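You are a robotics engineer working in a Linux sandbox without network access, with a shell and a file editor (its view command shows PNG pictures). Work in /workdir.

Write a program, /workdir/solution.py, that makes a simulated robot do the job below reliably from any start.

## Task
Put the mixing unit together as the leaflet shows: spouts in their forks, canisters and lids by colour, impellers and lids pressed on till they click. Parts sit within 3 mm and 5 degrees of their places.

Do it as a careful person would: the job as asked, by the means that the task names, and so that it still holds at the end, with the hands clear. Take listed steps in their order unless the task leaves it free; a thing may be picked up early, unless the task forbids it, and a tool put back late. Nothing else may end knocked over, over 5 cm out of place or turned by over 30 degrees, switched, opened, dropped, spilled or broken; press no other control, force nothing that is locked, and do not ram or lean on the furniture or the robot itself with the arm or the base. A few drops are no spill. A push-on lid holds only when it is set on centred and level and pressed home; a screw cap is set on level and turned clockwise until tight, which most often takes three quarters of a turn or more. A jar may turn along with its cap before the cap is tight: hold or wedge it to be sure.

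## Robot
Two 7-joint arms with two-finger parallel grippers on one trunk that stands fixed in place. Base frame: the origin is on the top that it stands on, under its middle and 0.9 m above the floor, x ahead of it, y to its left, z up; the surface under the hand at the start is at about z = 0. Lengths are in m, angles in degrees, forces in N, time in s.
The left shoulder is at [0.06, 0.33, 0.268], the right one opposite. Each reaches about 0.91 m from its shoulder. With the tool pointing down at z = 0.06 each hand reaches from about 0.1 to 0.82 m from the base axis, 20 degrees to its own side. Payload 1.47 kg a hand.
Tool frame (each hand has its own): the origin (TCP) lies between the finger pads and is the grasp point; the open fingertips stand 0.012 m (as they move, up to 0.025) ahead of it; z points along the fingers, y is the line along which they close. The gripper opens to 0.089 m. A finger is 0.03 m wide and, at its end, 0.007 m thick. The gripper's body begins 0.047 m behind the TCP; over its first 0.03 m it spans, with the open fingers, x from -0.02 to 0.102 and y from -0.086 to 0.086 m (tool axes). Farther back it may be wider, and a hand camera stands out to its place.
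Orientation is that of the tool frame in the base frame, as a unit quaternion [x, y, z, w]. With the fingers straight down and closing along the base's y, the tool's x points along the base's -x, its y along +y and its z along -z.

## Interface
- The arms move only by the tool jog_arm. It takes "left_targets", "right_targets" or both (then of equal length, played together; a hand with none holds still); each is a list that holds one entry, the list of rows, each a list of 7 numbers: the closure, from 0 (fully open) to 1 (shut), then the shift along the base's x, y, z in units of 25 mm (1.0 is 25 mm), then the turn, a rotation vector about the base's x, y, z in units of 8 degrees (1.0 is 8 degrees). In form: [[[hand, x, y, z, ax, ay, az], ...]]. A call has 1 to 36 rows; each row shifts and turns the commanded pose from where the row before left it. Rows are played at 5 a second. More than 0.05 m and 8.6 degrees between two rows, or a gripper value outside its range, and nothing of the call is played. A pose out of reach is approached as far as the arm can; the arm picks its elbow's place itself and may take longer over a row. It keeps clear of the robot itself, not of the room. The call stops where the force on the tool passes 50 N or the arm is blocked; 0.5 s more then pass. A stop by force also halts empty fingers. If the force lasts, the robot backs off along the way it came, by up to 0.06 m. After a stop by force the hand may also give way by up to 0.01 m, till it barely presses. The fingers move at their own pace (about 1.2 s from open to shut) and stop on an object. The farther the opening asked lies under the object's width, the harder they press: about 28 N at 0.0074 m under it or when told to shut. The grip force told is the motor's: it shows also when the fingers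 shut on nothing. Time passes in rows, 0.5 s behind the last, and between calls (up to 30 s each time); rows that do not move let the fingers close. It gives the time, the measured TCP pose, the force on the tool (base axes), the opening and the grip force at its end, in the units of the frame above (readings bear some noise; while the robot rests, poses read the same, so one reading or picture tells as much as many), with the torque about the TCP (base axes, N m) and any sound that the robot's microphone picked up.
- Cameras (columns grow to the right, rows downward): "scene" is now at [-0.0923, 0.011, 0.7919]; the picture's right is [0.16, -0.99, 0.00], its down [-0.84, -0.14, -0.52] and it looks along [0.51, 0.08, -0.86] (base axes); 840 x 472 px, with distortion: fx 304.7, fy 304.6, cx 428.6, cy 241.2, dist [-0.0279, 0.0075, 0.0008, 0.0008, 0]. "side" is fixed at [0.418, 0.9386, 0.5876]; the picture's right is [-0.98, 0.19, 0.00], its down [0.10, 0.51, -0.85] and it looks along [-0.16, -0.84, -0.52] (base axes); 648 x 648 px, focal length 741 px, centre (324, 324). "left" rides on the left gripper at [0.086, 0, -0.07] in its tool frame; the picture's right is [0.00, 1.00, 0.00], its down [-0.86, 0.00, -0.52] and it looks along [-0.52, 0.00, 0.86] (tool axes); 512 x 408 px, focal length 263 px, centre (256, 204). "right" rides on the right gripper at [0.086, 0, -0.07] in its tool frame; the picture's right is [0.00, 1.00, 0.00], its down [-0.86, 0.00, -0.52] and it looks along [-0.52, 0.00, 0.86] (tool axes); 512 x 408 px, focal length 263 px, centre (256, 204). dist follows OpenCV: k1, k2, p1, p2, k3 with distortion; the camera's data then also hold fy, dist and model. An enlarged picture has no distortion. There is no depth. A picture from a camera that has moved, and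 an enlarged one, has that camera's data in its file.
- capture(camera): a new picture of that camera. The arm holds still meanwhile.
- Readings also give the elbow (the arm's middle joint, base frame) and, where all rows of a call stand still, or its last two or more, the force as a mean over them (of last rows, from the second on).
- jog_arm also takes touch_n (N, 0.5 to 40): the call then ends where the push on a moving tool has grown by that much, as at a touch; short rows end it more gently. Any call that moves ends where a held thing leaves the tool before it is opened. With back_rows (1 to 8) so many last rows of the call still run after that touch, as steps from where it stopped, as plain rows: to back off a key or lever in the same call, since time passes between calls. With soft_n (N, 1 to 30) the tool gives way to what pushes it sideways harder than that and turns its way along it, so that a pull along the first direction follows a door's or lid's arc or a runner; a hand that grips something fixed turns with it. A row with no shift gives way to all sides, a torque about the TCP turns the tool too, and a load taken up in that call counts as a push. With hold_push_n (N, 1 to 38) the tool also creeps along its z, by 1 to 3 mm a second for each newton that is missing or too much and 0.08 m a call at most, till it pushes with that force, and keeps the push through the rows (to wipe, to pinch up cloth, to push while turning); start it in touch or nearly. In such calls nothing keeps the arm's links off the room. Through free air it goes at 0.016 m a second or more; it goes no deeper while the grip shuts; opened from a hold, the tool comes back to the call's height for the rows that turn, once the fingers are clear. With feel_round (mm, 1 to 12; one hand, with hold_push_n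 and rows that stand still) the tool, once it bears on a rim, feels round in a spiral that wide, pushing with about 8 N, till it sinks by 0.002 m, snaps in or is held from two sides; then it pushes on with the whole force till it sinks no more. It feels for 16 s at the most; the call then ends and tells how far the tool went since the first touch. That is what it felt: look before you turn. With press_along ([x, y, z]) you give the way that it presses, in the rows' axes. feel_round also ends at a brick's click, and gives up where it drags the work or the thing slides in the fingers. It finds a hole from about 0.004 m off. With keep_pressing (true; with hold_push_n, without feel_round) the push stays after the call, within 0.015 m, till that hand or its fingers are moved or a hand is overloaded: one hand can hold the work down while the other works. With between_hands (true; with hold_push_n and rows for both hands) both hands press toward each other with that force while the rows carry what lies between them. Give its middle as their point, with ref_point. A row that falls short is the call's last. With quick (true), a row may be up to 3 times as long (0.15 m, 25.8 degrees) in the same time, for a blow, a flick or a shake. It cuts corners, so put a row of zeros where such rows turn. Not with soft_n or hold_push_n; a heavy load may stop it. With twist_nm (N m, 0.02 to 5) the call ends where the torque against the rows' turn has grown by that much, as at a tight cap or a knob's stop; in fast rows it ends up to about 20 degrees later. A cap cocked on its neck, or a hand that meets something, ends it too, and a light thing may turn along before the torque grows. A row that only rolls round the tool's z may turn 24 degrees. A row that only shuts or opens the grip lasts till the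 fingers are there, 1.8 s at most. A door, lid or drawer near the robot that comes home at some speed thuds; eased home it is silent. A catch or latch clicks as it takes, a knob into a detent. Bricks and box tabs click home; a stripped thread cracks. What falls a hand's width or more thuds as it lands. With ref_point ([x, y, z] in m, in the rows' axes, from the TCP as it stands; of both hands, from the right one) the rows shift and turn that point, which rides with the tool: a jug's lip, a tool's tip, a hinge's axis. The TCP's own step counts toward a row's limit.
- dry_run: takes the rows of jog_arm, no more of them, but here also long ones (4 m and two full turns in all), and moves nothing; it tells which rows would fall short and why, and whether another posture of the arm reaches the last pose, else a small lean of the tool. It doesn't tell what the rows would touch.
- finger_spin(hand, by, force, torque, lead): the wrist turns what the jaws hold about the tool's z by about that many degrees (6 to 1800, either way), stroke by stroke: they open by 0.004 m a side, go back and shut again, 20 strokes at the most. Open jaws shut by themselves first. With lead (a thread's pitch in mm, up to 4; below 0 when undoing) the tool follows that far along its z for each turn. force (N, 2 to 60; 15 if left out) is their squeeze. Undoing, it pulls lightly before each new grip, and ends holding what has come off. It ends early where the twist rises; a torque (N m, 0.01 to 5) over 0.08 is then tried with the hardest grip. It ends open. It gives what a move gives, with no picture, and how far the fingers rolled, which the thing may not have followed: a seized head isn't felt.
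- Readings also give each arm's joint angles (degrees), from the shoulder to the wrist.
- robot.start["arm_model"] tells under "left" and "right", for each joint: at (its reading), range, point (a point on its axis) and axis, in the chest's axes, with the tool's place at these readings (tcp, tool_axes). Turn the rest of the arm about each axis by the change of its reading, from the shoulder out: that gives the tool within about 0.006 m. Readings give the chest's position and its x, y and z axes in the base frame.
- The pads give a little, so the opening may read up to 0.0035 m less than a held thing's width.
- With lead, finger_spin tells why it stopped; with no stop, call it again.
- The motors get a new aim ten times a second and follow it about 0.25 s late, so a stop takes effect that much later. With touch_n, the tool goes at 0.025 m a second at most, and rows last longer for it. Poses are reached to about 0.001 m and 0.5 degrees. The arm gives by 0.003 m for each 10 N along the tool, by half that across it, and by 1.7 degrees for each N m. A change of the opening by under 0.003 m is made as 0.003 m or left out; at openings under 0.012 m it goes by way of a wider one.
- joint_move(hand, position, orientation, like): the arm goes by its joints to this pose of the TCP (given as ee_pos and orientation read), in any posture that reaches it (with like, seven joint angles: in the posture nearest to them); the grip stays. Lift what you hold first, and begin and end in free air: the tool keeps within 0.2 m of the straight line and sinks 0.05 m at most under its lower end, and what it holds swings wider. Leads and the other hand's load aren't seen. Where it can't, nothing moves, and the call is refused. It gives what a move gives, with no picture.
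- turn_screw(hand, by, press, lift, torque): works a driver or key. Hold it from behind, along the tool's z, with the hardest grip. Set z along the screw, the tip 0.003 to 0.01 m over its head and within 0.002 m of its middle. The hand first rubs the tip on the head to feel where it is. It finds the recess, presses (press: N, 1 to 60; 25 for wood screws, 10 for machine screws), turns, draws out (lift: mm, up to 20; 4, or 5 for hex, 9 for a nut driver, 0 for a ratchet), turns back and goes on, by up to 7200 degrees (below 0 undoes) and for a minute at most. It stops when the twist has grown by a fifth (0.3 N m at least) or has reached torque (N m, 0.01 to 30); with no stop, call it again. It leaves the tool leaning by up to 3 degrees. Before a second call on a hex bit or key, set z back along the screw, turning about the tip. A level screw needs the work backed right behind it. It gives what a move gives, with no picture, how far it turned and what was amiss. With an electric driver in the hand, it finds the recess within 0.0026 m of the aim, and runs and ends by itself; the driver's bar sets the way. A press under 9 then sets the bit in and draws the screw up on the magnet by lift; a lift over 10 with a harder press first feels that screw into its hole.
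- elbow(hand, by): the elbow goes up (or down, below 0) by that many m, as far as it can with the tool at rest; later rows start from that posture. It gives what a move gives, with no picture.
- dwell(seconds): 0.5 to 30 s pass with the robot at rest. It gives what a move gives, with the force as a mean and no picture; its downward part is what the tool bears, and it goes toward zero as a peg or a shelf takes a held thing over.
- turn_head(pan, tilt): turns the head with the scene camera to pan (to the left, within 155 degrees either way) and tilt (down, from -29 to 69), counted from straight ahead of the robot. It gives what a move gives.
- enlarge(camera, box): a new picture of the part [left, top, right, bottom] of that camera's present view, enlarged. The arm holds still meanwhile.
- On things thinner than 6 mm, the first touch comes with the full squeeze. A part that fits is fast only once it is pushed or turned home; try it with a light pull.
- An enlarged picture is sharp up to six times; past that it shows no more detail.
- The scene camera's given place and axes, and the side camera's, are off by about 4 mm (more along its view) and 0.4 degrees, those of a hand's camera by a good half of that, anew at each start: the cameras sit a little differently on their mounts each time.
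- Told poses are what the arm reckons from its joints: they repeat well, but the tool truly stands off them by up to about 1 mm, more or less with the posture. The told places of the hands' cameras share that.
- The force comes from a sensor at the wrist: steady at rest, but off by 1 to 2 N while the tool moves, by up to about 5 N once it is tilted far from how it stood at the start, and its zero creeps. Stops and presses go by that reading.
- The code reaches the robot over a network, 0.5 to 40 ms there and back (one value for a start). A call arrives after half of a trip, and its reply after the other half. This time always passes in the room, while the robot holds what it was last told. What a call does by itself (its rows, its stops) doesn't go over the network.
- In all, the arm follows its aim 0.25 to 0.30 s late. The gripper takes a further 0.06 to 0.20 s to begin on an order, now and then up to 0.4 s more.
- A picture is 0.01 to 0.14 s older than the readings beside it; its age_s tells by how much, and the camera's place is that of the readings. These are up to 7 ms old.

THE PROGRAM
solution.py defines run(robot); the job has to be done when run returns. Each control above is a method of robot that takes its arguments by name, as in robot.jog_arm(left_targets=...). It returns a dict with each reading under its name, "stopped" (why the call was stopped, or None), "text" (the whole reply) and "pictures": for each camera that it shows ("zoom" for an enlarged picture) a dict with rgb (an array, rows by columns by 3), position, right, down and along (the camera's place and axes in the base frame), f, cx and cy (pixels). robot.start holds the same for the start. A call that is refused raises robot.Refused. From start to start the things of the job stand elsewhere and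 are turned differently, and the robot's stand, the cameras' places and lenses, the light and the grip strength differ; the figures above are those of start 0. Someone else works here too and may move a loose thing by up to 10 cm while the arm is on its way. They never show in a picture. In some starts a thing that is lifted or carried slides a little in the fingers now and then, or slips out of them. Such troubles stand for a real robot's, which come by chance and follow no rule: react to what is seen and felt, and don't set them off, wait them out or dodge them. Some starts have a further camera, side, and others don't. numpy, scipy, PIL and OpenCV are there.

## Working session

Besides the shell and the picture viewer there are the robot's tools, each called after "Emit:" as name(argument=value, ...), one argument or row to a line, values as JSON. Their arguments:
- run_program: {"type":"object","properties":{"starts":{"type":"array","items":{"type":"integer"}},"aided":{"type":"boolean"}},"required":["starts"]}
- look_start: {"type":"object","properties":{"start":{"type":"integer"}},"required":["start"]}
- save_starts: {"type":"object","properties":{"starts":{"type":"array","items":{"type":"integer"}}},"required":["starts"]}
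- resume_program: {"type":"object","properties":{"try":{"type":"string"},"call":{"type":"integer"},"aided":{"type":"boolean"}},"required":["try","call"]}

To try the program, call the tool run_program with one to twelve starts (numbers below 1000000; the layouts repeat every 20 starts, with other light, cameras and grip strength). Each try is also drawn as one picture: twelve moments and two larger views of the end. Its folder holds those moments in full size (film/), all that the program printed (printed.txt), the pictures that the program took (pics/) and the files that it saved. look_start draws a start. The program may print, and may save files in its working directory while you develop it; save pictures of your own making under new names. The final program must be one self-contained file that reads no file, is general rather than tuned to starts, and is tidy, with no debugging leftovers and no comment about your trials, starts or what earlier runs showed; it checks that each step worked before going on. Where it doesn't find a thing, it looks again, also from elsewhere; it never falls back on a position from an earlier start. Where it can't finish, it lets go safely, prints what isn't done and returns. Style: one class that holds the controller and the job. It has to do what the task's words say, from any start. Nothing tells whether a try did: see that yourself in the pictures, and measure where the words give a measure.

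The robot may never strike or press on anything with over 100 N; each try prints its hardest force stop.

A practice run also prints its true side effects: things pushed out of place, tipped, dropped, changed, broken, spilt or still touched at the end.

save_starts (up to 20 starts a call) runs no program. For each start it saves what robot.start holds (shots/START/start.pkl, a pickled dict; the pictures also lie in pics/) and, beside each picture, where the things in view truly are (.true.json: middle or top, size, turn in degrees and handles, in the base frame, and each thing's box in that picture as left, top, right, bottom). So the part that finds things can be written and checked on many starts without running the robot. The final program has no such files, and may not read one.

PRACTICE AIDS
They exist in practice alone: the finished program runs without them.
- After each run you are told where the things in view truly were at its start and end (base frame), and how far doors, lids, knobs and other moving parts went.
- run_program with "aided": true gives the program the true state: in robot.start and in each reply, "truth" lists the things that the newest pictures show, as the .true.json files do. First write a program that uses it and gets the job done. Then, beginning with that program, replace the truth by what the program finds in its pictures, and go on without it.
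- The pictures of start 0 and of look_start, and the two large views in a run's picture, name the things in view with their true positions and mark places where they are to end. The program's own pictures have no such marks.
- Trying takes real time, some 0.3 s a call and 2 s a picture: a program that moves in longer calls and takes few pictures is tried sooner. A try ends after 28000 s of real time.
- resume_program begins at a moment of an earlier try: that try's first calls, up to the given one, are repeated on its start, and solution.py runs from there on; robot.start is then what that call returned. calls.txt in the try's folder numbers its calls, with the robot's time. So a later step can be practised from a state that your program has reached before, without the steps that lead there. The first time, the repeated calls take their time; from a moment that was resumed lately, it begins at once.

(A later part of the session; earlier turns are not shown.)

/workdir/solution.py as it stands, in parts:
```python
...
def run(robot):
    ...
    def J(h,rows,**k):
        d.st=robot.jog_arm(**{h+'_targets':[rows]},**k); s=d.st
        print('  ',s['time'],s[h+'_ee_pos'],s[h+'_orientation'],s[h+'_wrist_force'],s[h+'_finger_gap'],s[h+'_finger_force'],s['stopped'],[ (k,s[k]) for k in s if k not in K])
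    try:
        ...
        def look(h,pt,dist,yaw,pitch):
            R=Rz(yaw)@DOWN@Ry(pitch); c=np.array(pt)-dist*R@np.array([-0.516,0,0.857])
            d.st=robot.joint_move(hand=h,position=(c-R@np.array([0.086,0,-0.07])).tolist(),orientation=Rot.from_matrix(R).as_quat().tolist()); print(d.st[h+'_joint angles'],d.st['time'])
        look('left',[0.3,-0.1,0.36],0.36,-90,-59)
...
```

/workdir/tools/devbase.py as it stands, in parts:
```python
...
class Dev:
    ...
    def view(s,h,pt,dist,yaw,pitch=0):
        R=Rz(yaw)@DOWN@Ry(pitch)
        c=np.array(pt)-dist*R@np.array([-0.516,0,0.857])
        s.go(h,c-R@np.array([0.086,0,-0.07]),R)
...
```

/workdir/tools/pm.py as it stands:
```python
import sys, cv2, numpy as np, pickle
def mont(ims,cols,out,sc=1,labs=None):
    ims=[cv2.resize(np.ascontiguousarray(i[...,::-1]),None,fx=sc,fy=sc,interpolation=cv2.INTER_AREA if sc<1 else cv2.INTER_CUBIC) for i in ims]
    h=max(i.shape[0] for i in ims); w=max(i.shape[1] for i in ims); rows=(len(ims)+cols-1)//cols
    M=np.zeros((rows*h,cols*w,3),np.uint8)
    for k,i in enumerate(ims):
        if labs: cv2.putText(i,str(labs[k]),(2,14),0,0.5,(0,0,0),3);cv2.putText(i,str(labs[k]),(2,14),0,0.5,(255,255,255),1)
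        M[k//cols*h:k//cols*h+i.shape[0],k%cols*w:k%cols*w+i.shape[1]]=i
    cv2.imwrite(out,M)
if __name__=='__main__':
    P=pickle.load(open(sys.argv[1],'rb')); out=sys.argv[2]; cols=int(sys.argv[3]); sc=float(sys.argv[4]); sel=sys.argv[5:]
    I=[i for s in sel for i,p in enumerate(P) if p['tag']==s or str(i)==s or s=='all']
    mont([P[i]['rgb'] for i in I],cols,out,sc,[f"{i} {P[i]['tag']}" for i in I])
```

View /workdir/tmp/a.png

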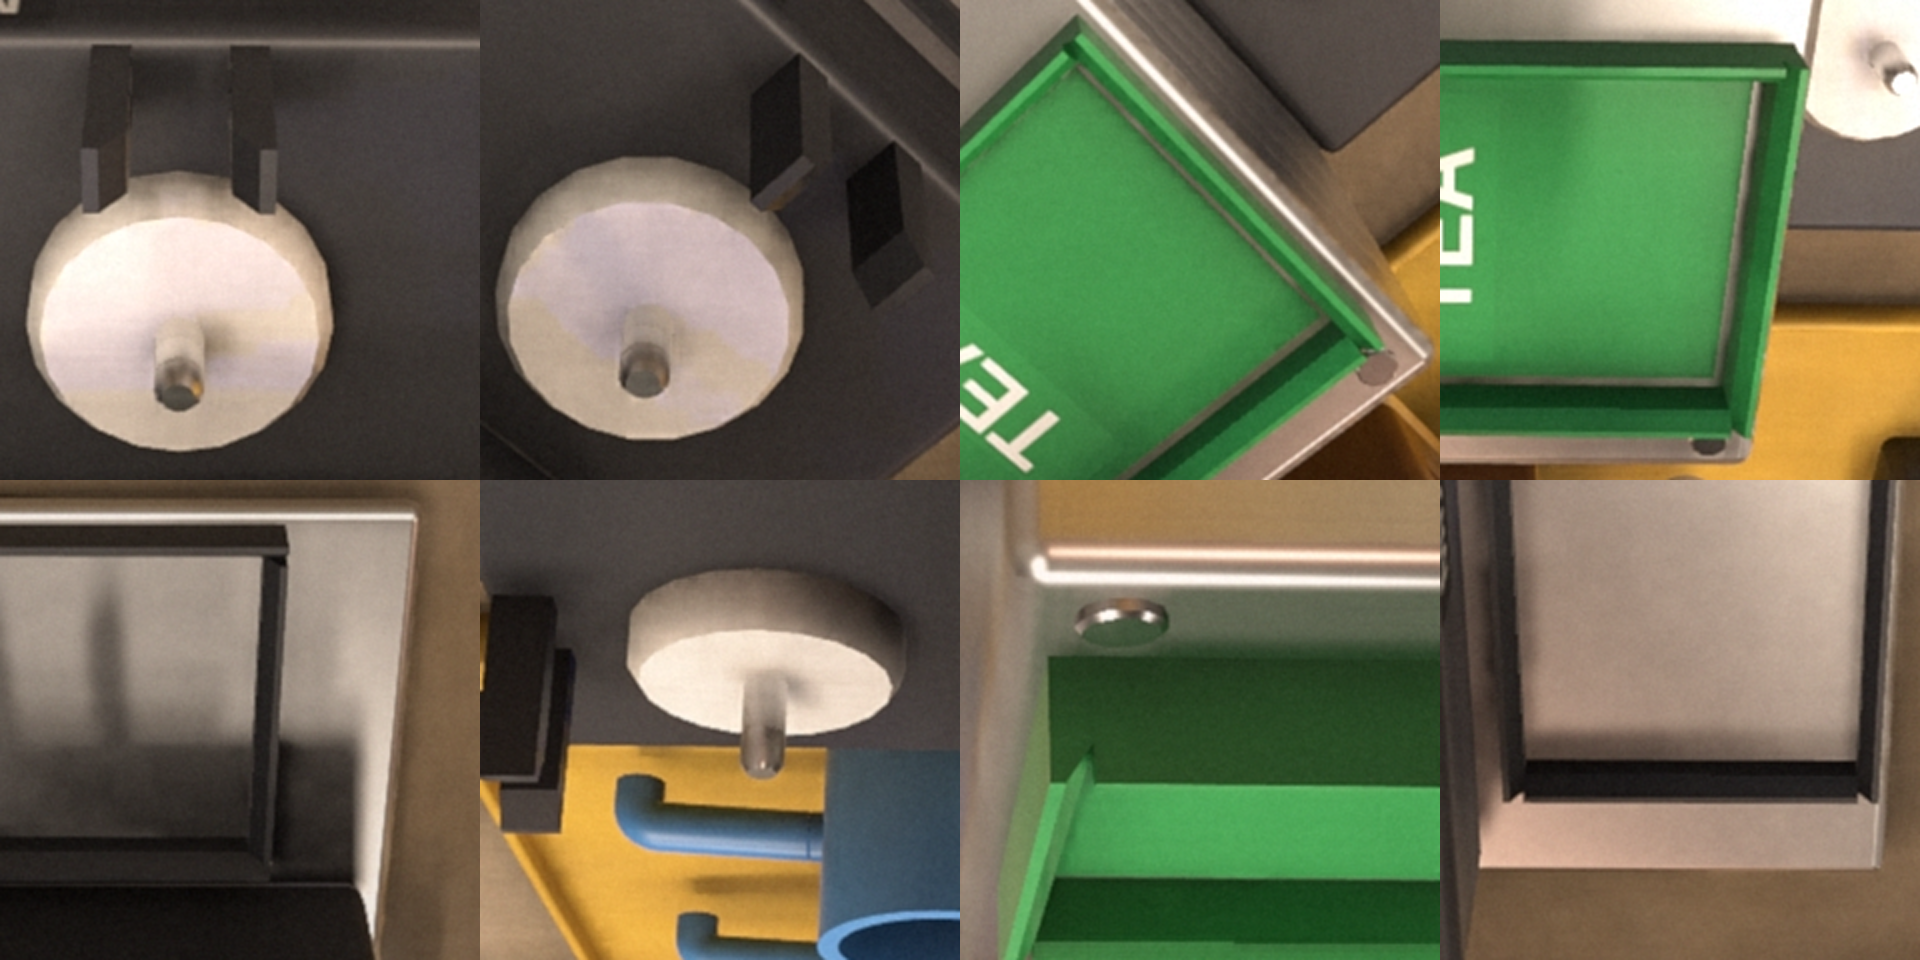

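```bash
cd /workdir; mkdir -p src
cat > src/a_geometry.py <<'E'
"""Assembles the drinks machine's mixing unit in the order that its leaflet shows.

Things are found by fitting 3D models of them to the edges in camera pictures. Each part is taken
with a grip that clears its neighbours, measured again in the hand, brought over its seat with the
hand's camera, set down by touch, and checked before the next one is fetched.

Poses are 4x4 matrices in metres. A model's origin is the middle of its foot; +x is its front.
"""
import itertools
from types import SimpleNamespace

import cv2
import numpy as np
from scipy.spatial.transform import Rotation


# ---------------------------------------------------------------------------------------- poses

def shift(x=0.0, y=0.0, z=0.0):
    pose = np.eye(4)
    pose[:3, 3] = x, y, z
    return pose


def turn(axis, degrees):
    pose = np.eye(4)
    i, j = {"x": (1, 2), "y": (2, 0), "z": (0, 1)}[axis]
    pose[i, i] = pose[j, j] = np.cos(np.radians(degrees))
    pose[j, i] = np.sin(np.radians(degrees))
    pose[i, j] = -pose[j, i]
    return pose


def from_twist(twist):
    """The pose for three shifts and a rotation vector."""
    pose = shift(*twist[:3])
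    pose[:3, :3] = Rotation.from_rotvec(twist[3:]).as_matrix()
    return pose


def to_twist(pose):
    return np.r_[pose[:3, 3], Rotation.from_matrix(pose[:3, :3]).as_rotvec()]


def inverse(pose):
    return np.linalg.inv(pose)


def apply(pose, points):
    return np.asarray(points) @ pose[:3, :3].T + pose[:3, 3]


def unit(vectors):
    return vectors / np.maximum(np.linalg.norm(vectors, axis=-1, keepdims=True), 1e-12)


def wrap(degrees, period=360.0):
    return (degrees + period / 2) % period - period / 2


def heading(pose):
    return np.degrees(np.arctan2(pose[1, 0], pose[0, 0]))


def tilt(pose):
    return np.degrees(np.arccos(np.clip(pose[2, 2], -1, 1)))


def distance(a, b):
    return np.linalg.norm(a[:3, 3] - b[:3, 3])


# --------------------------------------------------------------------------------------- meshes

def circle(radius, z, count=48):
    angles = np.arange(count) * 2 * np.pi / count
    return np.c_[radius * np.cos(angles), radius * np.sin(angles), np.full(count, z)]


def oblong(half_x, half_y, z, corner=0.0):
    """A rectangular ring, with rounded corners if a corner radius is given."""
    ring = []
    for quarter, signs in enumerate([(1, 1), (-1, 1), (-1, -1), (1, -1)]):
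        for angle in np.radians(90 * quarter + np.linspace(0, 90, 5 if corner else 1)):
            ring.append([signs[0] * (half_x - corner) + corner * np.cos(angle),
                         signs[1] * (half_y - corner) + corner * np.sin(angle), z])
    return np.array(ring)


def loft(rings, paint, pose=np.eye(4)):
    """A skin over rings (in mm) that run from the foot up the outside and down the inside.

    paint names one colour, or one for each band. Returns triangles and their colours."""
    paints = paint if isinstance(paint, list) else [paint] * (len(rings) - 1)
    triangles, colours = [], []
    for low, high, colour in zip(rings, rings[1:], paints):
        low_next, high_next = np.roll(low, -1, axis=0), np.roll(high, -1, axis=0)
        triangles += [np.stack([low, low_next, high_next], 1), np.stack([low, high_next, high], 1)]
        colours += [colour] * (2 * len(low))
    return apply(pose, np.concatenate(triangles) / 1000), colours


def lathe(profile, paint, pose=np.eye(4), count=48):
    return loft([circle(radius, z, count) for radius, z in profile], paint, pose)


def block(xs, ys, zs, paint):
    half_x, half_y = abs(xs[1] - xs[0]) / 2, abs(ys[1] - ys[0]) / 2
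    rings = [oblong(0, 0, zs[0]), oblong(half_x, half_y, zs[0]),
             oblong(half_x, half_y, zs[1]), oblong(0, 0, zs[1])]
    return loft(rings, paint, shift(np.mean(xs) / 1000, np.mean(ys) / 1000))


def mesh(*pieces, plain=()):
    """Joins lofts into a model. The plain ones hide what is behind them but give no edges."""
    triangles = np.concatenate([piece[0] for piece in pieces + tuple(plain)])
    colours = np.concatenate([piece[1] for piece in pieces + tuple(plain)])
    edged = np.arange(len(triangles)) < sum(len(piece[0]) for piece in pieces)
    normals = np.cross(triangles[:, 1] - triangles[:, 0], triangles[:, 2] - triangles[:, 0])
    areas = np.linalg.norm(normals, axis=1) / 2
    real = areas > 1e-11
    triangles, colours, areas, normals = triangles[real], colours[real], areas[real], unit(normals[real])
    shared = {}
    for face in np.flatnonzero(edged[real]):
        corners = [tuple(corner) for corner in np.round(triangles[face], 7)]
        for i in range(3):
            shared.setdefault(tuple(sorted([corners[i - 1], corners[i]])), []).append(face)
    ends = np.array([key for key, faces in shared.items() if len(faces) == 2]).reshape(-1, 2, 3)
    sides = np.array([faces for faces in shared.values() if len(faces) == 2], int).reshape(-1, 2)
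    bend = np.sum(normals[sides[:, 0]] * normals[sides[:, 1]], axis=1)
    sharp = (bend < 0.6) | (colours[sides[:, 0]] != colours[sides[:, 1]])
    useful = sharp | (bend < 0.9999)
    return SimpleNamespace(triangles=triangles, colours=colours, normals=normals, areas=areas,
                           ends=ends[useful], sides=sides[useful], sharp=sharp[useful])
E
cat > src/c_vision.py <<'E'


# --------------------------------------------------------------------------------------- vision

def make_view(picture, correction=np.eye(4)):
    """A picture with the pose of its camera (x right, y down, z along the view)."""
    told = shift(*picture["position"])
    axes = np.column_stack([picture["right"], picture["down"], picture["along"]])
    told[:3, :3] = Rotation.from_matrix(axes).as_matrix()
    rgb = np.asarray(picture["rgb"], np.float32)
    return SimpleNamespace(rgb=cv2.GaussianBlur(rgb, (0, 0), 0.7), told=told, pose=told @ correction,
                           f=picture["f"], centre=np.array([picture["cx"], picture["cy"]]) - 0.5,
                           size=np.array(rgb.shape[1::-1]), screens=[])


def project(view, points):
    local = apply(inverse(view.pose), points)
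    return view.centre + view.f * local[..., :2] / np.maximum(local[..., 2:], 1e-4)


def sample(image, pixels):
    """Interpolated values of an image at a two-dimensional array of pixel positions."""
    return cv2.remap(image, pixels.astype(np.float32), None, cv2.INTER_LINEAR,
                     borderMode=cv2.BORDER_REPLICATE)


def in_frame(view, points, margin=4):
    pixels = project(view, points)
    return np.all((pixels > margin) & (pixels < view.size - 1 - margin), axis=-1)


def unhidden(eye, points, screens):
    """Which points are not behind any of the screens, a list of (model, pose)."""
    seen = np.ones(len(points), bool)
    for model, pose in screens:
        local_eye = apply(inverse(pose), eye)
        corners = model.triangles - local_eye
        facing = np.einsum("ij,ij->i", unit(corners[:, 0]), model.normals) < -1e-3
        rays = apply(inverse(pose), points) - local_eye
        middle = corners.mean((0, 1))
        reach = np.linalg.norm(corners - middle, axis=2).max()
        near = np.flatnonzero(seen & (np.linalg.norm(np.cross(unit(rays), middle), axis=1) < reach))
        if len(near) and facing.any():
            rays = (rays[near] - 0.0005 * unit(rays[near])).astype(np.float32)
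            a, b, c = rays @ np.linalg.inv(corners[facing]).astype(np.float32).transpose(2, 1, 0)
            seen[near] = ~np.any((a > 0) & (b > 0) & (c > 0) & (a + b + c > 1), axis=1)
    return seen


def outline(view, model, pose, screens=(), count=400):
    """Points on the creases and silhouettes that the view should show, with their directions."""
    eye = apply(inverse(pose), view.pose[:3, 3])
    front = (np.einsum("ij,ij->i", eye - model.triangles[:, 0], model.normals) > 0)[model.sides]
    ends = apply(pose, model.ends[(front[:, 0] != front[:, 1]) | (model.sharp & front.any(1))])
    rays = unit(ends - view.pose[:3, 3])
    run = np.r_[0, np.cumsum(view.f * np.linalg.norm(rays[:, 1] - rays[:, 0], axis=1))]
    place = np.interp(np.arange(0.5, run[-1], 1.5), run, np.arange(len(run)))
    edge = place.astype(int)
    along = ends[edge, 1] - ends[edge, 0]
    points = ends[edge, 0] + (place - edge)[:, None] * along
    keep = np.flatnonzero(in_frame(view, points))
    keep = keep[::max(1, len(keep) // count)]
    keep = keep[unhidden(view.pose[:3, 3], points[keep], [(model, pose), *view.screens, *screens])]
    return points[keep], unit(along[keep])


def edge_normals(view, points, directions):
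    pixels = project(view, points)
    tangents = unit(project(view, points + 1e-4 * directions) - pixels)
    return pixels, tangents[:, ::-1] * (1, -1)


def nearest_edges(view, pixels, normals, reach):
    """How far along each normal the picture has an edge, and how clear (0 to 1) that edge is."""
    steps = np.arange(-np.ceil(reach) - 2, np.ceil(reach) + 3)
    lines = pixels[:, None] + steps[:, None] * normals[:, None]
    tangents = normals[:, None, ::-1] * (1, -1)
    profile = np.mean([sample(view.rgb, lines + k * tangents) for k in (-1.5, 0, 1.5)], axis=0)
    slope = np.linalg.norm(profile[:, 2:] - profile[:, :-2], axis=2)
    slope /= 0.04 * (profile[:, 1:-1].mean(2) + 60)
    before, here, after = slope[:, :-2], slope[:, 1:-1], slope[:, 2:]
    clarity = np.clip((here - 0.7) / 2, 0, 1) * (here >= before) * (here > after)
    offsets = steps[2:-2] + np.clip((after - before) / (4 * here - 2 * before - 2 * after + 1e-6), -1, 1)
    best = np.argmax(clarity * np.sqrt(here) * np.exp(-2 * (offsets / reach) ** 2), axis=1)
    rows = np.arange(len(pixels))
    return offsets[rows, best], clarity[rows, best]
E
cat > tools/lib.py <<'E'
import pickle,sys,glob,json,time
sys.path.insert(0,'/workdir/tools')
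for _f in sorted(glob.glob('/workdir/src/[a-y]_*.py')): exec(compile(open(_f).read(),_f,'exec'))
from pm import mont
np.set_printoptions(suppress=True,precision=2,linewidth=160)
def toolpose(st,h):
    T=shift(*st[h+'_ee_pos']); T[:3,:3]=Rotation.from_quat(st[h+'_orientation']).as_matrix(); return T
def overlay(view,items,sc=1,count=600):
    im=cv2.resize(np.clip(view.rgb,0,255).astype(np.uint8),None,fx=sc,fy=sc,interpolation=cv2.INTER_CUBIC)
    for k,(m,T) in enumerate(items):
        p,d=outline(view,m,T,[it for j,it in enumerate(items) if j!=k],count)
        for u in (project(view,p)+0.5)*sc-0.5: 
            x,y=int(round(u[0])),int(round(u[1])); im[y,x]=(255,0,255)
            if sc>1.2: im[y:y+2,x:x+2]=(255,0,255)
    return im
E
cat > tools/side.py <<'E'
from lib import *
Q=pickle.load(open('/workdir/runs/004_start5/pics.pkl','rb'))
# rectified side views in right tool frame with mm grid
def rect(i,axis,ur,zr,s,off=0):
    p=Q[i]; v=make_view(p); T=toolpose(p['st'],'right')
    u,z=np.meshgrid(np.arange(ur[0],ur[1],1/s),np.arange(zr[0],zr[1],1/s))
    X=np.stack([u,0*u+off,z] if axis=='x' else [0*u+off,u,z],-1)/1000
    im=np.clip(255*(sample(v.rgb,project(v,apply(T,X)))/255)**0.6,0,255).astype(np.uint8)
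    for g in range(-300,300,10):
        if ur[0]<=g<ur[1]: im[::4,int((g-ur[0])*s)]=(0,255,255); cv2.putText(im,str(g),(int((g-ur[0])*s)-8,im.shape[0]-3),0,0.35,(0,0,255))
        if zr[0]<=g<zr[1]: im[int((g-zr[0])*s),::4]=(0,255,255); cv2.putText(im,str(g),(0,int((g-zr[0])*s)+4),0,0.35,(0,0,255))
    return im
mont([rect(0,'y',(-100,20),(-170,40),4),rect(4,'y',(-100,20),(-170,40),4),rect(8,'y',(-100,20),(-170,40),4),rect(12,'x',(-65,115),(-170,40),2.7)],4,'/workdir/tmp/a.png')
mont([rect(18,'x',(-50,50),(-15,50),6),rect(22,'x',(-30,70),(-15,50),6),rect(26,'x',(-50,50),(-15,50),6),rect(30,'x',(-50,50),(-15,50),6),rect(34,'x',(-50,50),(-15,50),6,26),rect(4,'y',(-60,40),(-35,30),6)],3,'/workdir/tmp/b.png')
E
cd tools; python3 side.py
```

```text
(no output)
```

View /workdir/tmp/a.png

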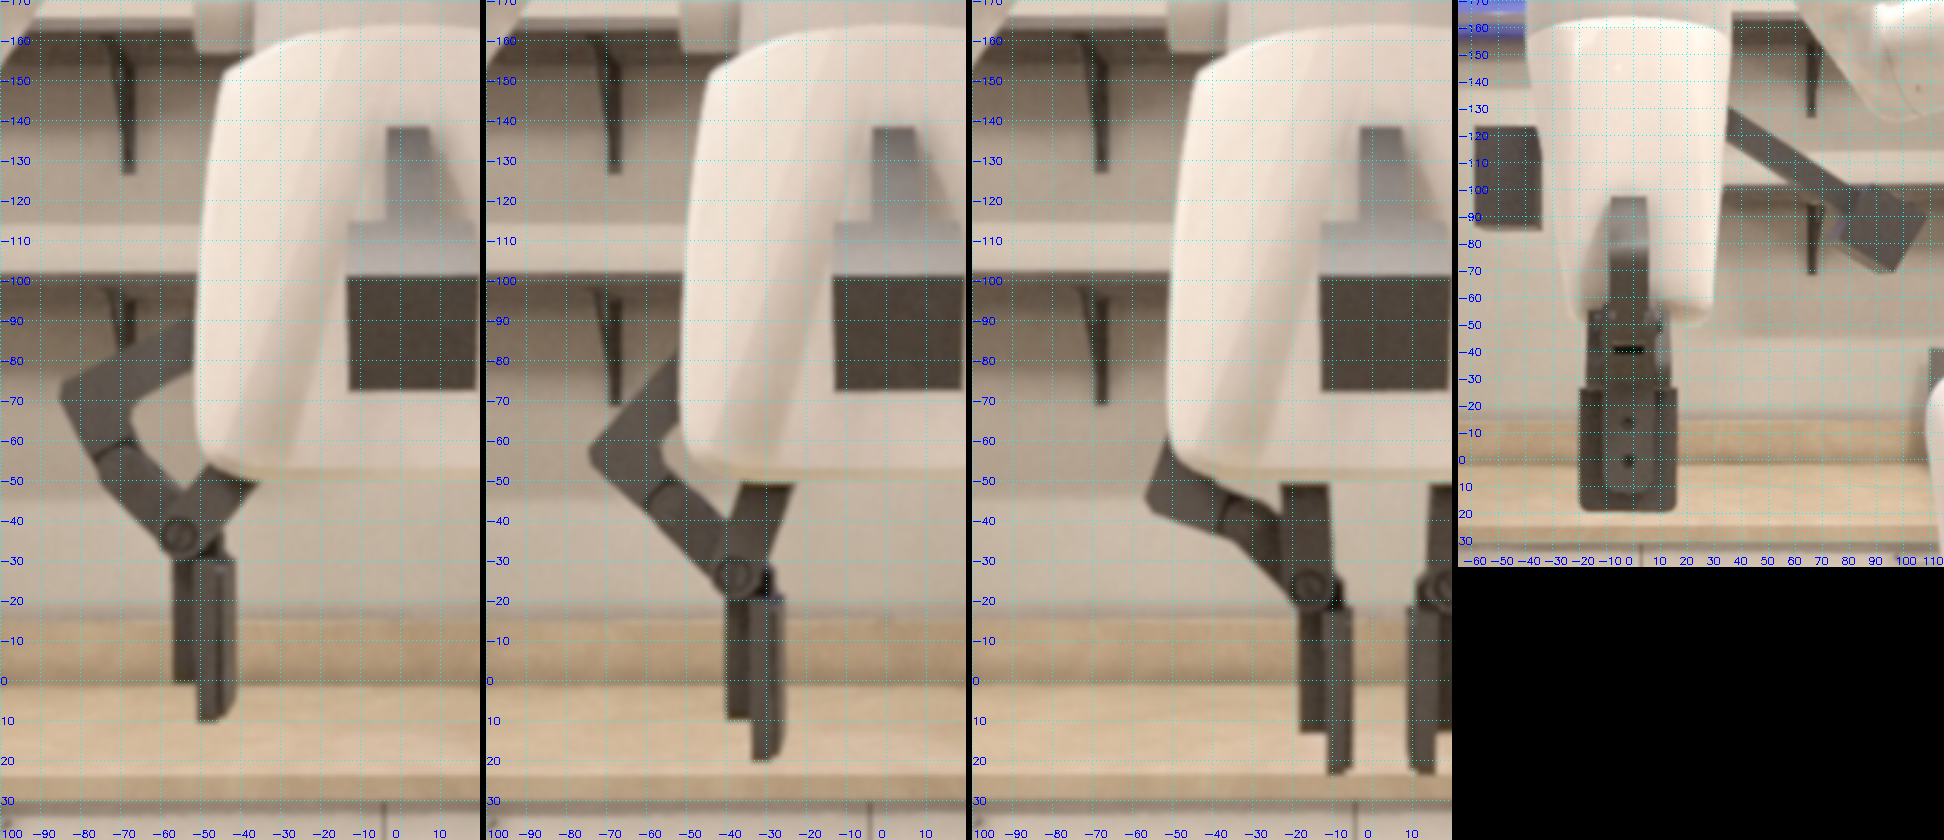

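View /workdir/tmp/b.png

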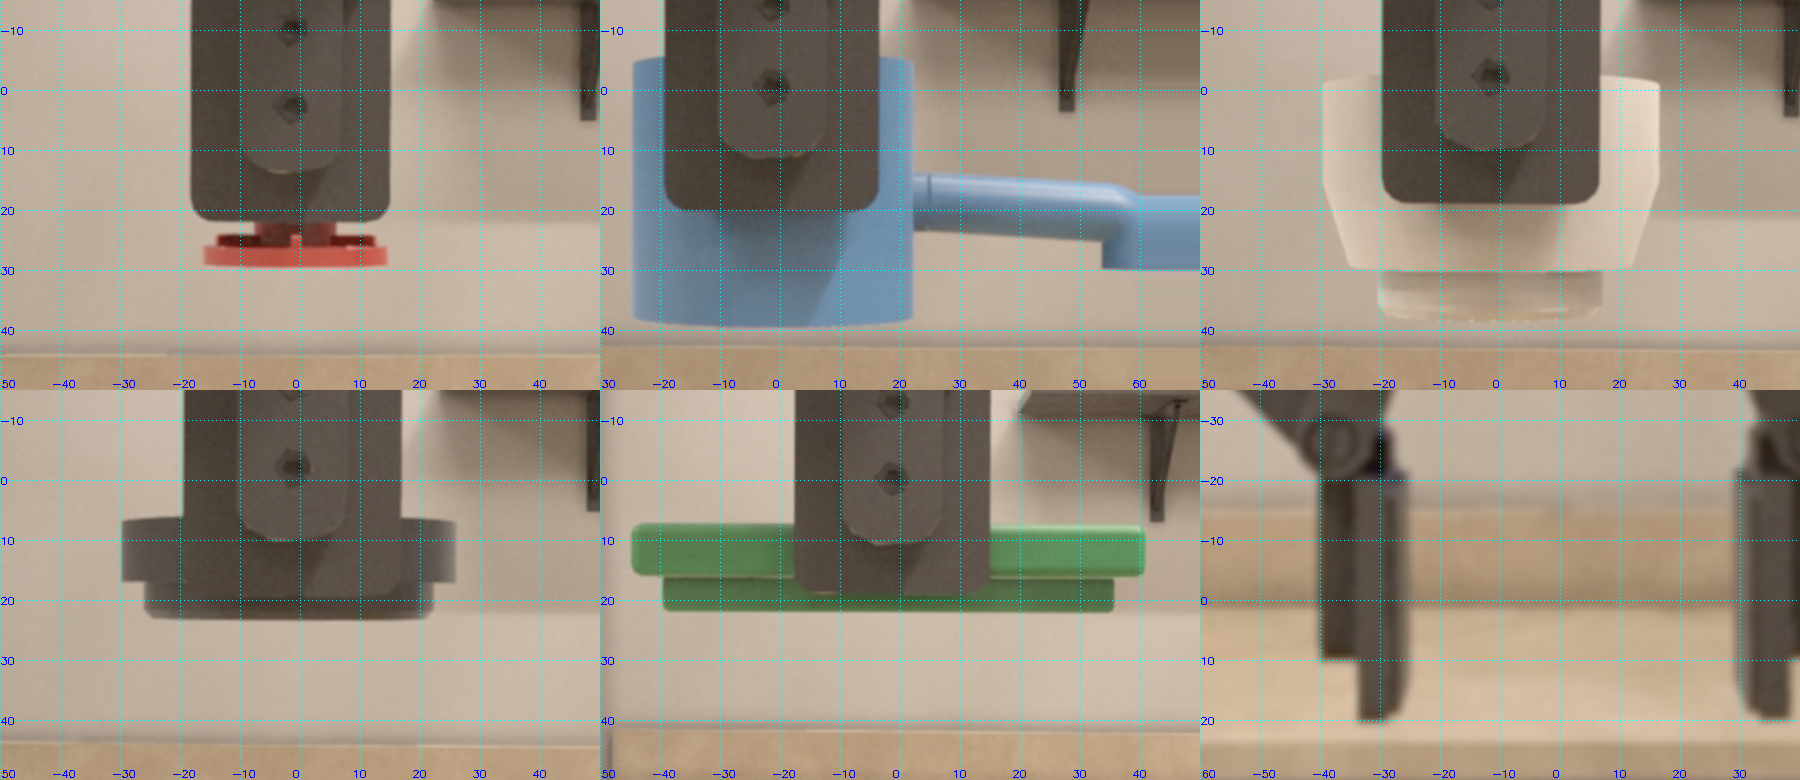

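```bash
cd /workdir/tools; cat > shape.py <<'E'
from lib import *
S=SimpleNamespace
def at(x=0,y=0,z=0): return shift(x/1000,y/1000,z/1000)
def m_chassis(p):
    pc=[block((-118,118),(-98,98),(p.pz-3,p.pz),''),
        loft([oblong(p.fx,p.fy,p.pz),oblong(p.fx,p.fy,p.fz),oblong(p.fx-.7,p.fy-.7,p.fz),oblong(p.fx-p.fw,p.fy-p.fw,p.fz-4),oblong(p.fx-p.fw,p.fy-p.fw,p.pz)],'black',at(p.fc))]
    pl=[block((-114,p.tx),(-93,93),(p.pz,p.tz),''),block((p.tx,p.dx),(-93,93),(p.pz,p.dz),'')]
    for s,c in((-1,'green'),(1,'brown')):
        pc+=[lathe([(p.br,p.dz),(p.br,p.bm),(p.bt,p.bz),(0,p.bz)],'white',at(p.bx,s*p.by),24),
             lathe([(p.sr,p.bz),(p.sr,p.sz-2),(p.sr-1,p.sz),(0,p.sz)],'',at(p.bx,s*p.by),12),
             loft([oblong(p.ax,p.ay,p.tz),oblong(p.ax,p.ay,125),oblong(p.ax-.7,p.ay-.7,125),oblong(p.ax-p.aw,p.ay-p.aw,p.am),oblong(p.ax-p.aw,p.ay-p.aw,p.tz)],c,at(p.ac,s*p.by)),
             block((p.ac-p.mx,p.ac+p.mx),(s*p.by-p.my,s*p.by+p.my),(p.tz,p.tz+.3),c)]
        for t in(-1,1):
            pc.append(loft([oblong(p.kx,p.kw,p.dz),oblong(p.kx,p.kw,p.kz-7),oblong(p.kx,1,p.kz)+(0,t*(p.kw-1),0),oblong(0,0,p.kz)+(0,t*(p.kw-1),0)],'black',at(p.kc,s*p.by+t*p.ky)))
    return mesh(*pc,*pl)
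def m_imp(p): return mesh(lathe([(0,0),(p.r,0),(p.r,p.h),(p.hr,p.h),(p.hr,20.5),(p.hr-.45,21.55),(p.hr-1.5,22),(0,22)],'red'))
def spout(r,x0,z0,x1,z1,z2,c,bend=None):
    b=bend or r+.2; rings=[]
    sl=np.degrees(np.arctan2(z0-z1,x1-x0))
    rings.append(apply(shift(x0,0,z0)@turn('y',90+sl),circle(r,0,16)))
    for a in np.linspace(sl,90,6): rings.append(apply(shift(x1-b,0,z1-b)@turn('y',a)@shift(z=b)@turn('y',90),circle(r,0,16)))
    rings+= [apply(shift(x1,0,z2)@turn('y',180),circle(q,0,16)) for q in (r,0)]
    return loft(rings,c)
def m_cham(p): return mesh(lathe([(p.ri,0),(p.r,0),(p.r,42),(p.ri,42),(p.ri,0)],'blue'),spout(p.sr,23,p.z0,p.sx,p.z1,8,'blue'))
def m_fun(p): return mesh(lathe([(p.rh,0),(17,0),(18.7,3),(18.7,8),(p.rb,8),(p.r,p.zc),(p.r,38),(p.ri,38),(p.ri,p.zi),(p.rh,p.zh),(p.rh,0)],'white'))
def m_cov(p): return mesh(lathe([(p.ri,0),(23,0),(24.2,2),(24.2,p.z),(p.r,p.z),(p.r,16),(p.ri,16),(p.ri,0)],'black'))
def m_lid(p):
    e=p.e
    return mesh(loft([oblong(1e-3,1e-3,0,1e-3),oblong(39,22.5,0,1),oblong(39,22.5,6,1)]+[oblong(p.x-e*a,p.y-e*a,z,e*(1.01-a)) for a,z in((1,6),(.3,6+.3*e),(0,6+e),(0,15-e),(.3,15-.3*e),(1,15))]+[oblong(1e-3,1e-3,15,1e-3)],'green'))
def m_can(p):
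    return mesh(loft([oblong(1e-3,1e-3,0,1e-3)]+[oblong(p.x,p.y,z,p.c) for z in(0,p.z0,p.z1,70)]+[oblong(p.x-p.w,p.y-p.w,z,p.c-p.w+.5) for z in(70,p.zp)]+[oblong(1e-3,1e-3,p.zp,1e-3)],['white','white','green','white','white','white','']),spout(p.sr,42,p.s0,p.sx,p.s1,4,'white'))
def m_pan(p):
    return mesh(loft([oblong(1e-3,1e-3,0,1e-3)]+[oblong(p.x,p.y,z,p.c) for z in(0,20)]+[oblong(1e-3,1e-3,20,1e-3)],'black'),*[block((-p.bx,p.bx),(k*p.bp-p.bw,k*p.bp+p.bw),(20,20.1),'') for k in range(-8,9)])
MODELS=dict(
 chassis=(m_chassis,dict(pz=8,fx=28,fy=79.5,fz=14,fw=3,fc=88,tx=-16,tz=115,dx=55,dz=38,br=18.7,bm=42,bt=16.8,bz=45,bx=18,by=50,sr=3,sz=58,ax=46,ay=30,aw=3,am=120,ac=-64,mx=42,my=25.5,kx=4.5,kw=2.7,kz=66,kc=48,ky=9)),
 imp=(m_imp,dict(r=15.5,h=3,hr=7)),cham=(m_cham,dict(r=23.5,ri=19.5,sr=4.8,z0=20,z1=17.5,sx=60)),
 fun=(m_fun,dict(r=28,ri=25,rh=12,rb=23.5,zc=22,zi=22,zh=6)),cov=(m_cov,dict(r=28,ri=12,z=6)),lid=(m_lid,dict(x=43.5,y=27,e=2)),
 can=(m_can,dict(x=42.5,y=26,c=5,w=2.5,z0=10,z1=52,zp=56,sr=7.5,s0=22,s1=20,sx=84)),
 pan=(m_pan,dict(x=24,y=75,c=4,bx=21.5,bp=8.3,bw=2)))
def adjust(obs,objs,par,free,reaches,cams,fixed=(),pv=0.0003):
    """obs: (pic, camkey, [obj ids]); objs: id->(kind,pose or None for tool frame)"""
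    views=[make_view(o[0]) for o in obs]; ve=[np.eye(4) for o in obs]; par0={k:dict(v) for k,v in par.items()}
    idx={};n=0;sig=[]
    for c in cams: idx['c',c]=n;n+=6;sig+=[.004]*3+[.005]*3
    for o in objs: idx['o',o]=n;n+=6;sig+=[.01,.01,1e-5,1e-4,1e-4,.02]
    for i in range(len(obs)): idx['v',i]=n;n+=6;sig+=[pv]*3+[pv*2]*3
    for k in free:
        for a in par[k]:
            if (k,a) not in fixed: idx[k,a]=n;n+=1;sig.append(2.)
    sig=np.array(sig); tot=np.zeros(n)
    for c in cams: tot[idx['c',c]:idx['c',c]+6]=to_twist(cams[c])
    for reach in reaches:
        kinds={o[0] for o in objs.values()}
        M={k:MODELS[k][0](S(**par[k])) for k in kinds}; D={}
        for k in free:
            for a in par[k]:
                if (k,a) not in idx: continue
                e=MODELS[k][0](S(**{**par[k],a:par[k][a]+.02})).ends; e0=M[k].ends
                from scipy.spatial import cKDTree
                e=np.concatenate([e,e[:,::-1]]); D[k,a]=(e[cKDTree(e.reshape(-1,6)).query(e0.reshape(-1,6))[1]]-e0)/.02
        H=np.diag(1/sig**2); g=-tot/sig**2; R=[]
        for i,(pic,c,ids) in enumerate(obs):
            v=views[i]; v.pose=v.told@cams[c]@ve[i]
            v.screens=[(fingers(pic['st'][pic['cam']+'_finger_gap']),toolpose(pic['st'],pic['cam']))]
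            for o in ids:
                k,T=objs[o]; m=M[k]
                X,d=outline(v,m,T,[(M[objs[q][0]],objs[q][1]) for q in ids if q!=o],1200)
                if len(X)<5: continue
                px,nr=edge_normals(v,X,d); L=apply(inverse(v.pose),X); sc=v.f/np.median(L[:,2])/1000
                off,cl=nearest_edges(v,px,nr,max(2.5,reach*sc))
                G=np.c_[nr,-np.sum(nr*L[:,:2],1)/L[:,2]]*v.f/L[:,2:]   # d res/d local
                J=np.zeros((len(X),n)); jc=-np.c_[G,np.cross(L,G)]
                J[:,idx['c',c]:idx['c',c]+6]=jc; J[:,idx['v',i]:idx['v',i]+6]=jc
                Go=G@v.pose[:3,:3].T@T[:3,:3]; Xo=apply(inverse(T),X); J[:,idx['o',o]:idx['o',o]+6]=np.c_[Go,np.cross(Xo,Go)]
                if k in free:
                    a0=m.ends[:,0]; dd=m.ends[:,1]-a0; t=np.clip(np.einsum('pej,ej->pe',Xo[:,None]-a0,dd)/np.sum(dd*dd,1),0,1)
                    e=np.argmin(np.linalg.norm(a0+t[...,None]*dd-Xo[:,None],axis=2),1); t=t[np.arange(len(e)),e][:,None]
                    for a in par[k]:
                        if (k,a) in idx: J[:,idx[k,a]]=np.sum(Go*(D[k,a][e,0]*(1-t)+D[k,a][e,1]*t),1)
                w=cl/(1+(off/max(.6,reach*sc/3))**2)**2/1.5**2
                H+=J.T@(J*w[:,None]); g+=J.T@(w*off); R.append(np.mean((abs(off)<1)*cl))
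        dx=np.linalg.solve(H,g); tot+=dx; sd=np.sqrt(np.diag(np.linalg.inv(H)))
        for key,j in idx.items():
            if key[0]=='c': cams[key[1]]=cams[key[1]]@from_twist(dx[j:j+6])
            elif key[0]=='v': ve[key[1]]=ve[key[1]]@from_twist(dx[j:j+6])
            elif key[0]=='o': objs[key[1]]=(objs[key[1]][0],objs[key[1]][1]@from_twist(dx[j:j+6]))
            else: par[key[0]][key[1]]+=dx[j]
    U=np.r_[[1000]*3,[57.3]*3]
    print('support',np.round(R,2))
    for c in cams: print(c,to_twist(cams[c])*U)
    print('view rms',np.std([to_twist(e)*U for e in ve],0))
    for o,(k,T) in objs.items(): print(o,T[:3,3]*1000,round(heading(T),2))
    for k in free: print(k,' '.join(f'{a}={x:.2f}' +('?' if (k,a) in idx and sd[idx[k,a]]>.2 else '') for a,x in par[k].items()))
    return [overlay(v,[(M[objs[o][0]],objs[o][1]) for o in ob[2]]) for v,ob in zip(views,obs)]
def fingers(gap):
    tip=np.interp(gap*1000,[0,13,31,48.6,62,76,89],[24.5,25.2,25.2,23.4,21.2,17.3,12.5]); g=gap*500
    return mesh(plain=[block((-18,18),(s*(g-2),s*(g+16)),(tip-60,tip+2),'') for s in(-1,1)])
def place(x,y,z,yaw=180): return shift(x,y,z)@turn('z',yaw)
if __name__=='__main__':
    P=pickle.load(open('/workdir/runs/003_start5/pics.pkl','rb'))
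    par={k:dict(v[1]) for k,v in MODELS.items()}
    obs=[(P[i],'L',['ch']) for i in range(16)]; objs={'ch':('chassis',place(.27,.11,0))}
    cams={'L':from_twist(np.r_[0,-.003,0.005,0,0,0])}
    adjust(obs,objs,par,[],[4,3,3,2],cams)
    ims=adjust(obs,objs,par,['chassis'],[3,2,2,2,1.5,1.5,1,1,1,.7,.7,.5,.5],cams)
    mont([ims[i] for i in(1,9,13,2,6,10,3,7,11,4,8,12)],4,'/workdir/tmp/a.png')
    pickle.dump((par,cams),open('/workdir/tmp/par.pkl','wb'))
E
time python3 shape.py
```

```text
support [0.45 0.41 0.14 0.4  0.34 0.44 0.2  0.35 0.37 0.41 0.3  0.41 0.41 0.45 0.49 0.42]
L [ 0.4  -2.8   2.77  0.   -0.14  0.22]
view rms [0.37 0.41 0.77 0.05 0.03 0.05]
ch [270.22 110.04   0.  ] 179.81
support [0.67 0.64 0.62 0.58 0.59 0.67 0.62 0.66 0.63 0.59 0.78 0.68 0.52 0.64 0.49 0.56]
L [ 0.76 -2.39 -0.02  0.14 -0.34 -0.15]
view rms [0.22 0.14 0.29 0.01 0.01 0.01]
ch [271.1  109.64   0.  ] 179.98
chassis pz=6.12 fx=28.04 fy=79.24 fz=14.04 fw=3.48 fc=88.10 tx=-13.62 tz=115.53 dx=54.53 dz=38.08 br=19.07 bm=45.31? bt=17.32 bz=48.23 bx=18.49 by=50.08 sr=2.94 sz=60.93 ax=46.51 ay=29.87 aw=4.11 am=115.95? ac=-63.61 mx=42.70 my=25.65 kx=3.93 kw=2.39 kz=66.04 kc=50.52 ky=8.17
real	0m13.021s
user	0m22.497s
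sys	0m0.912s
```

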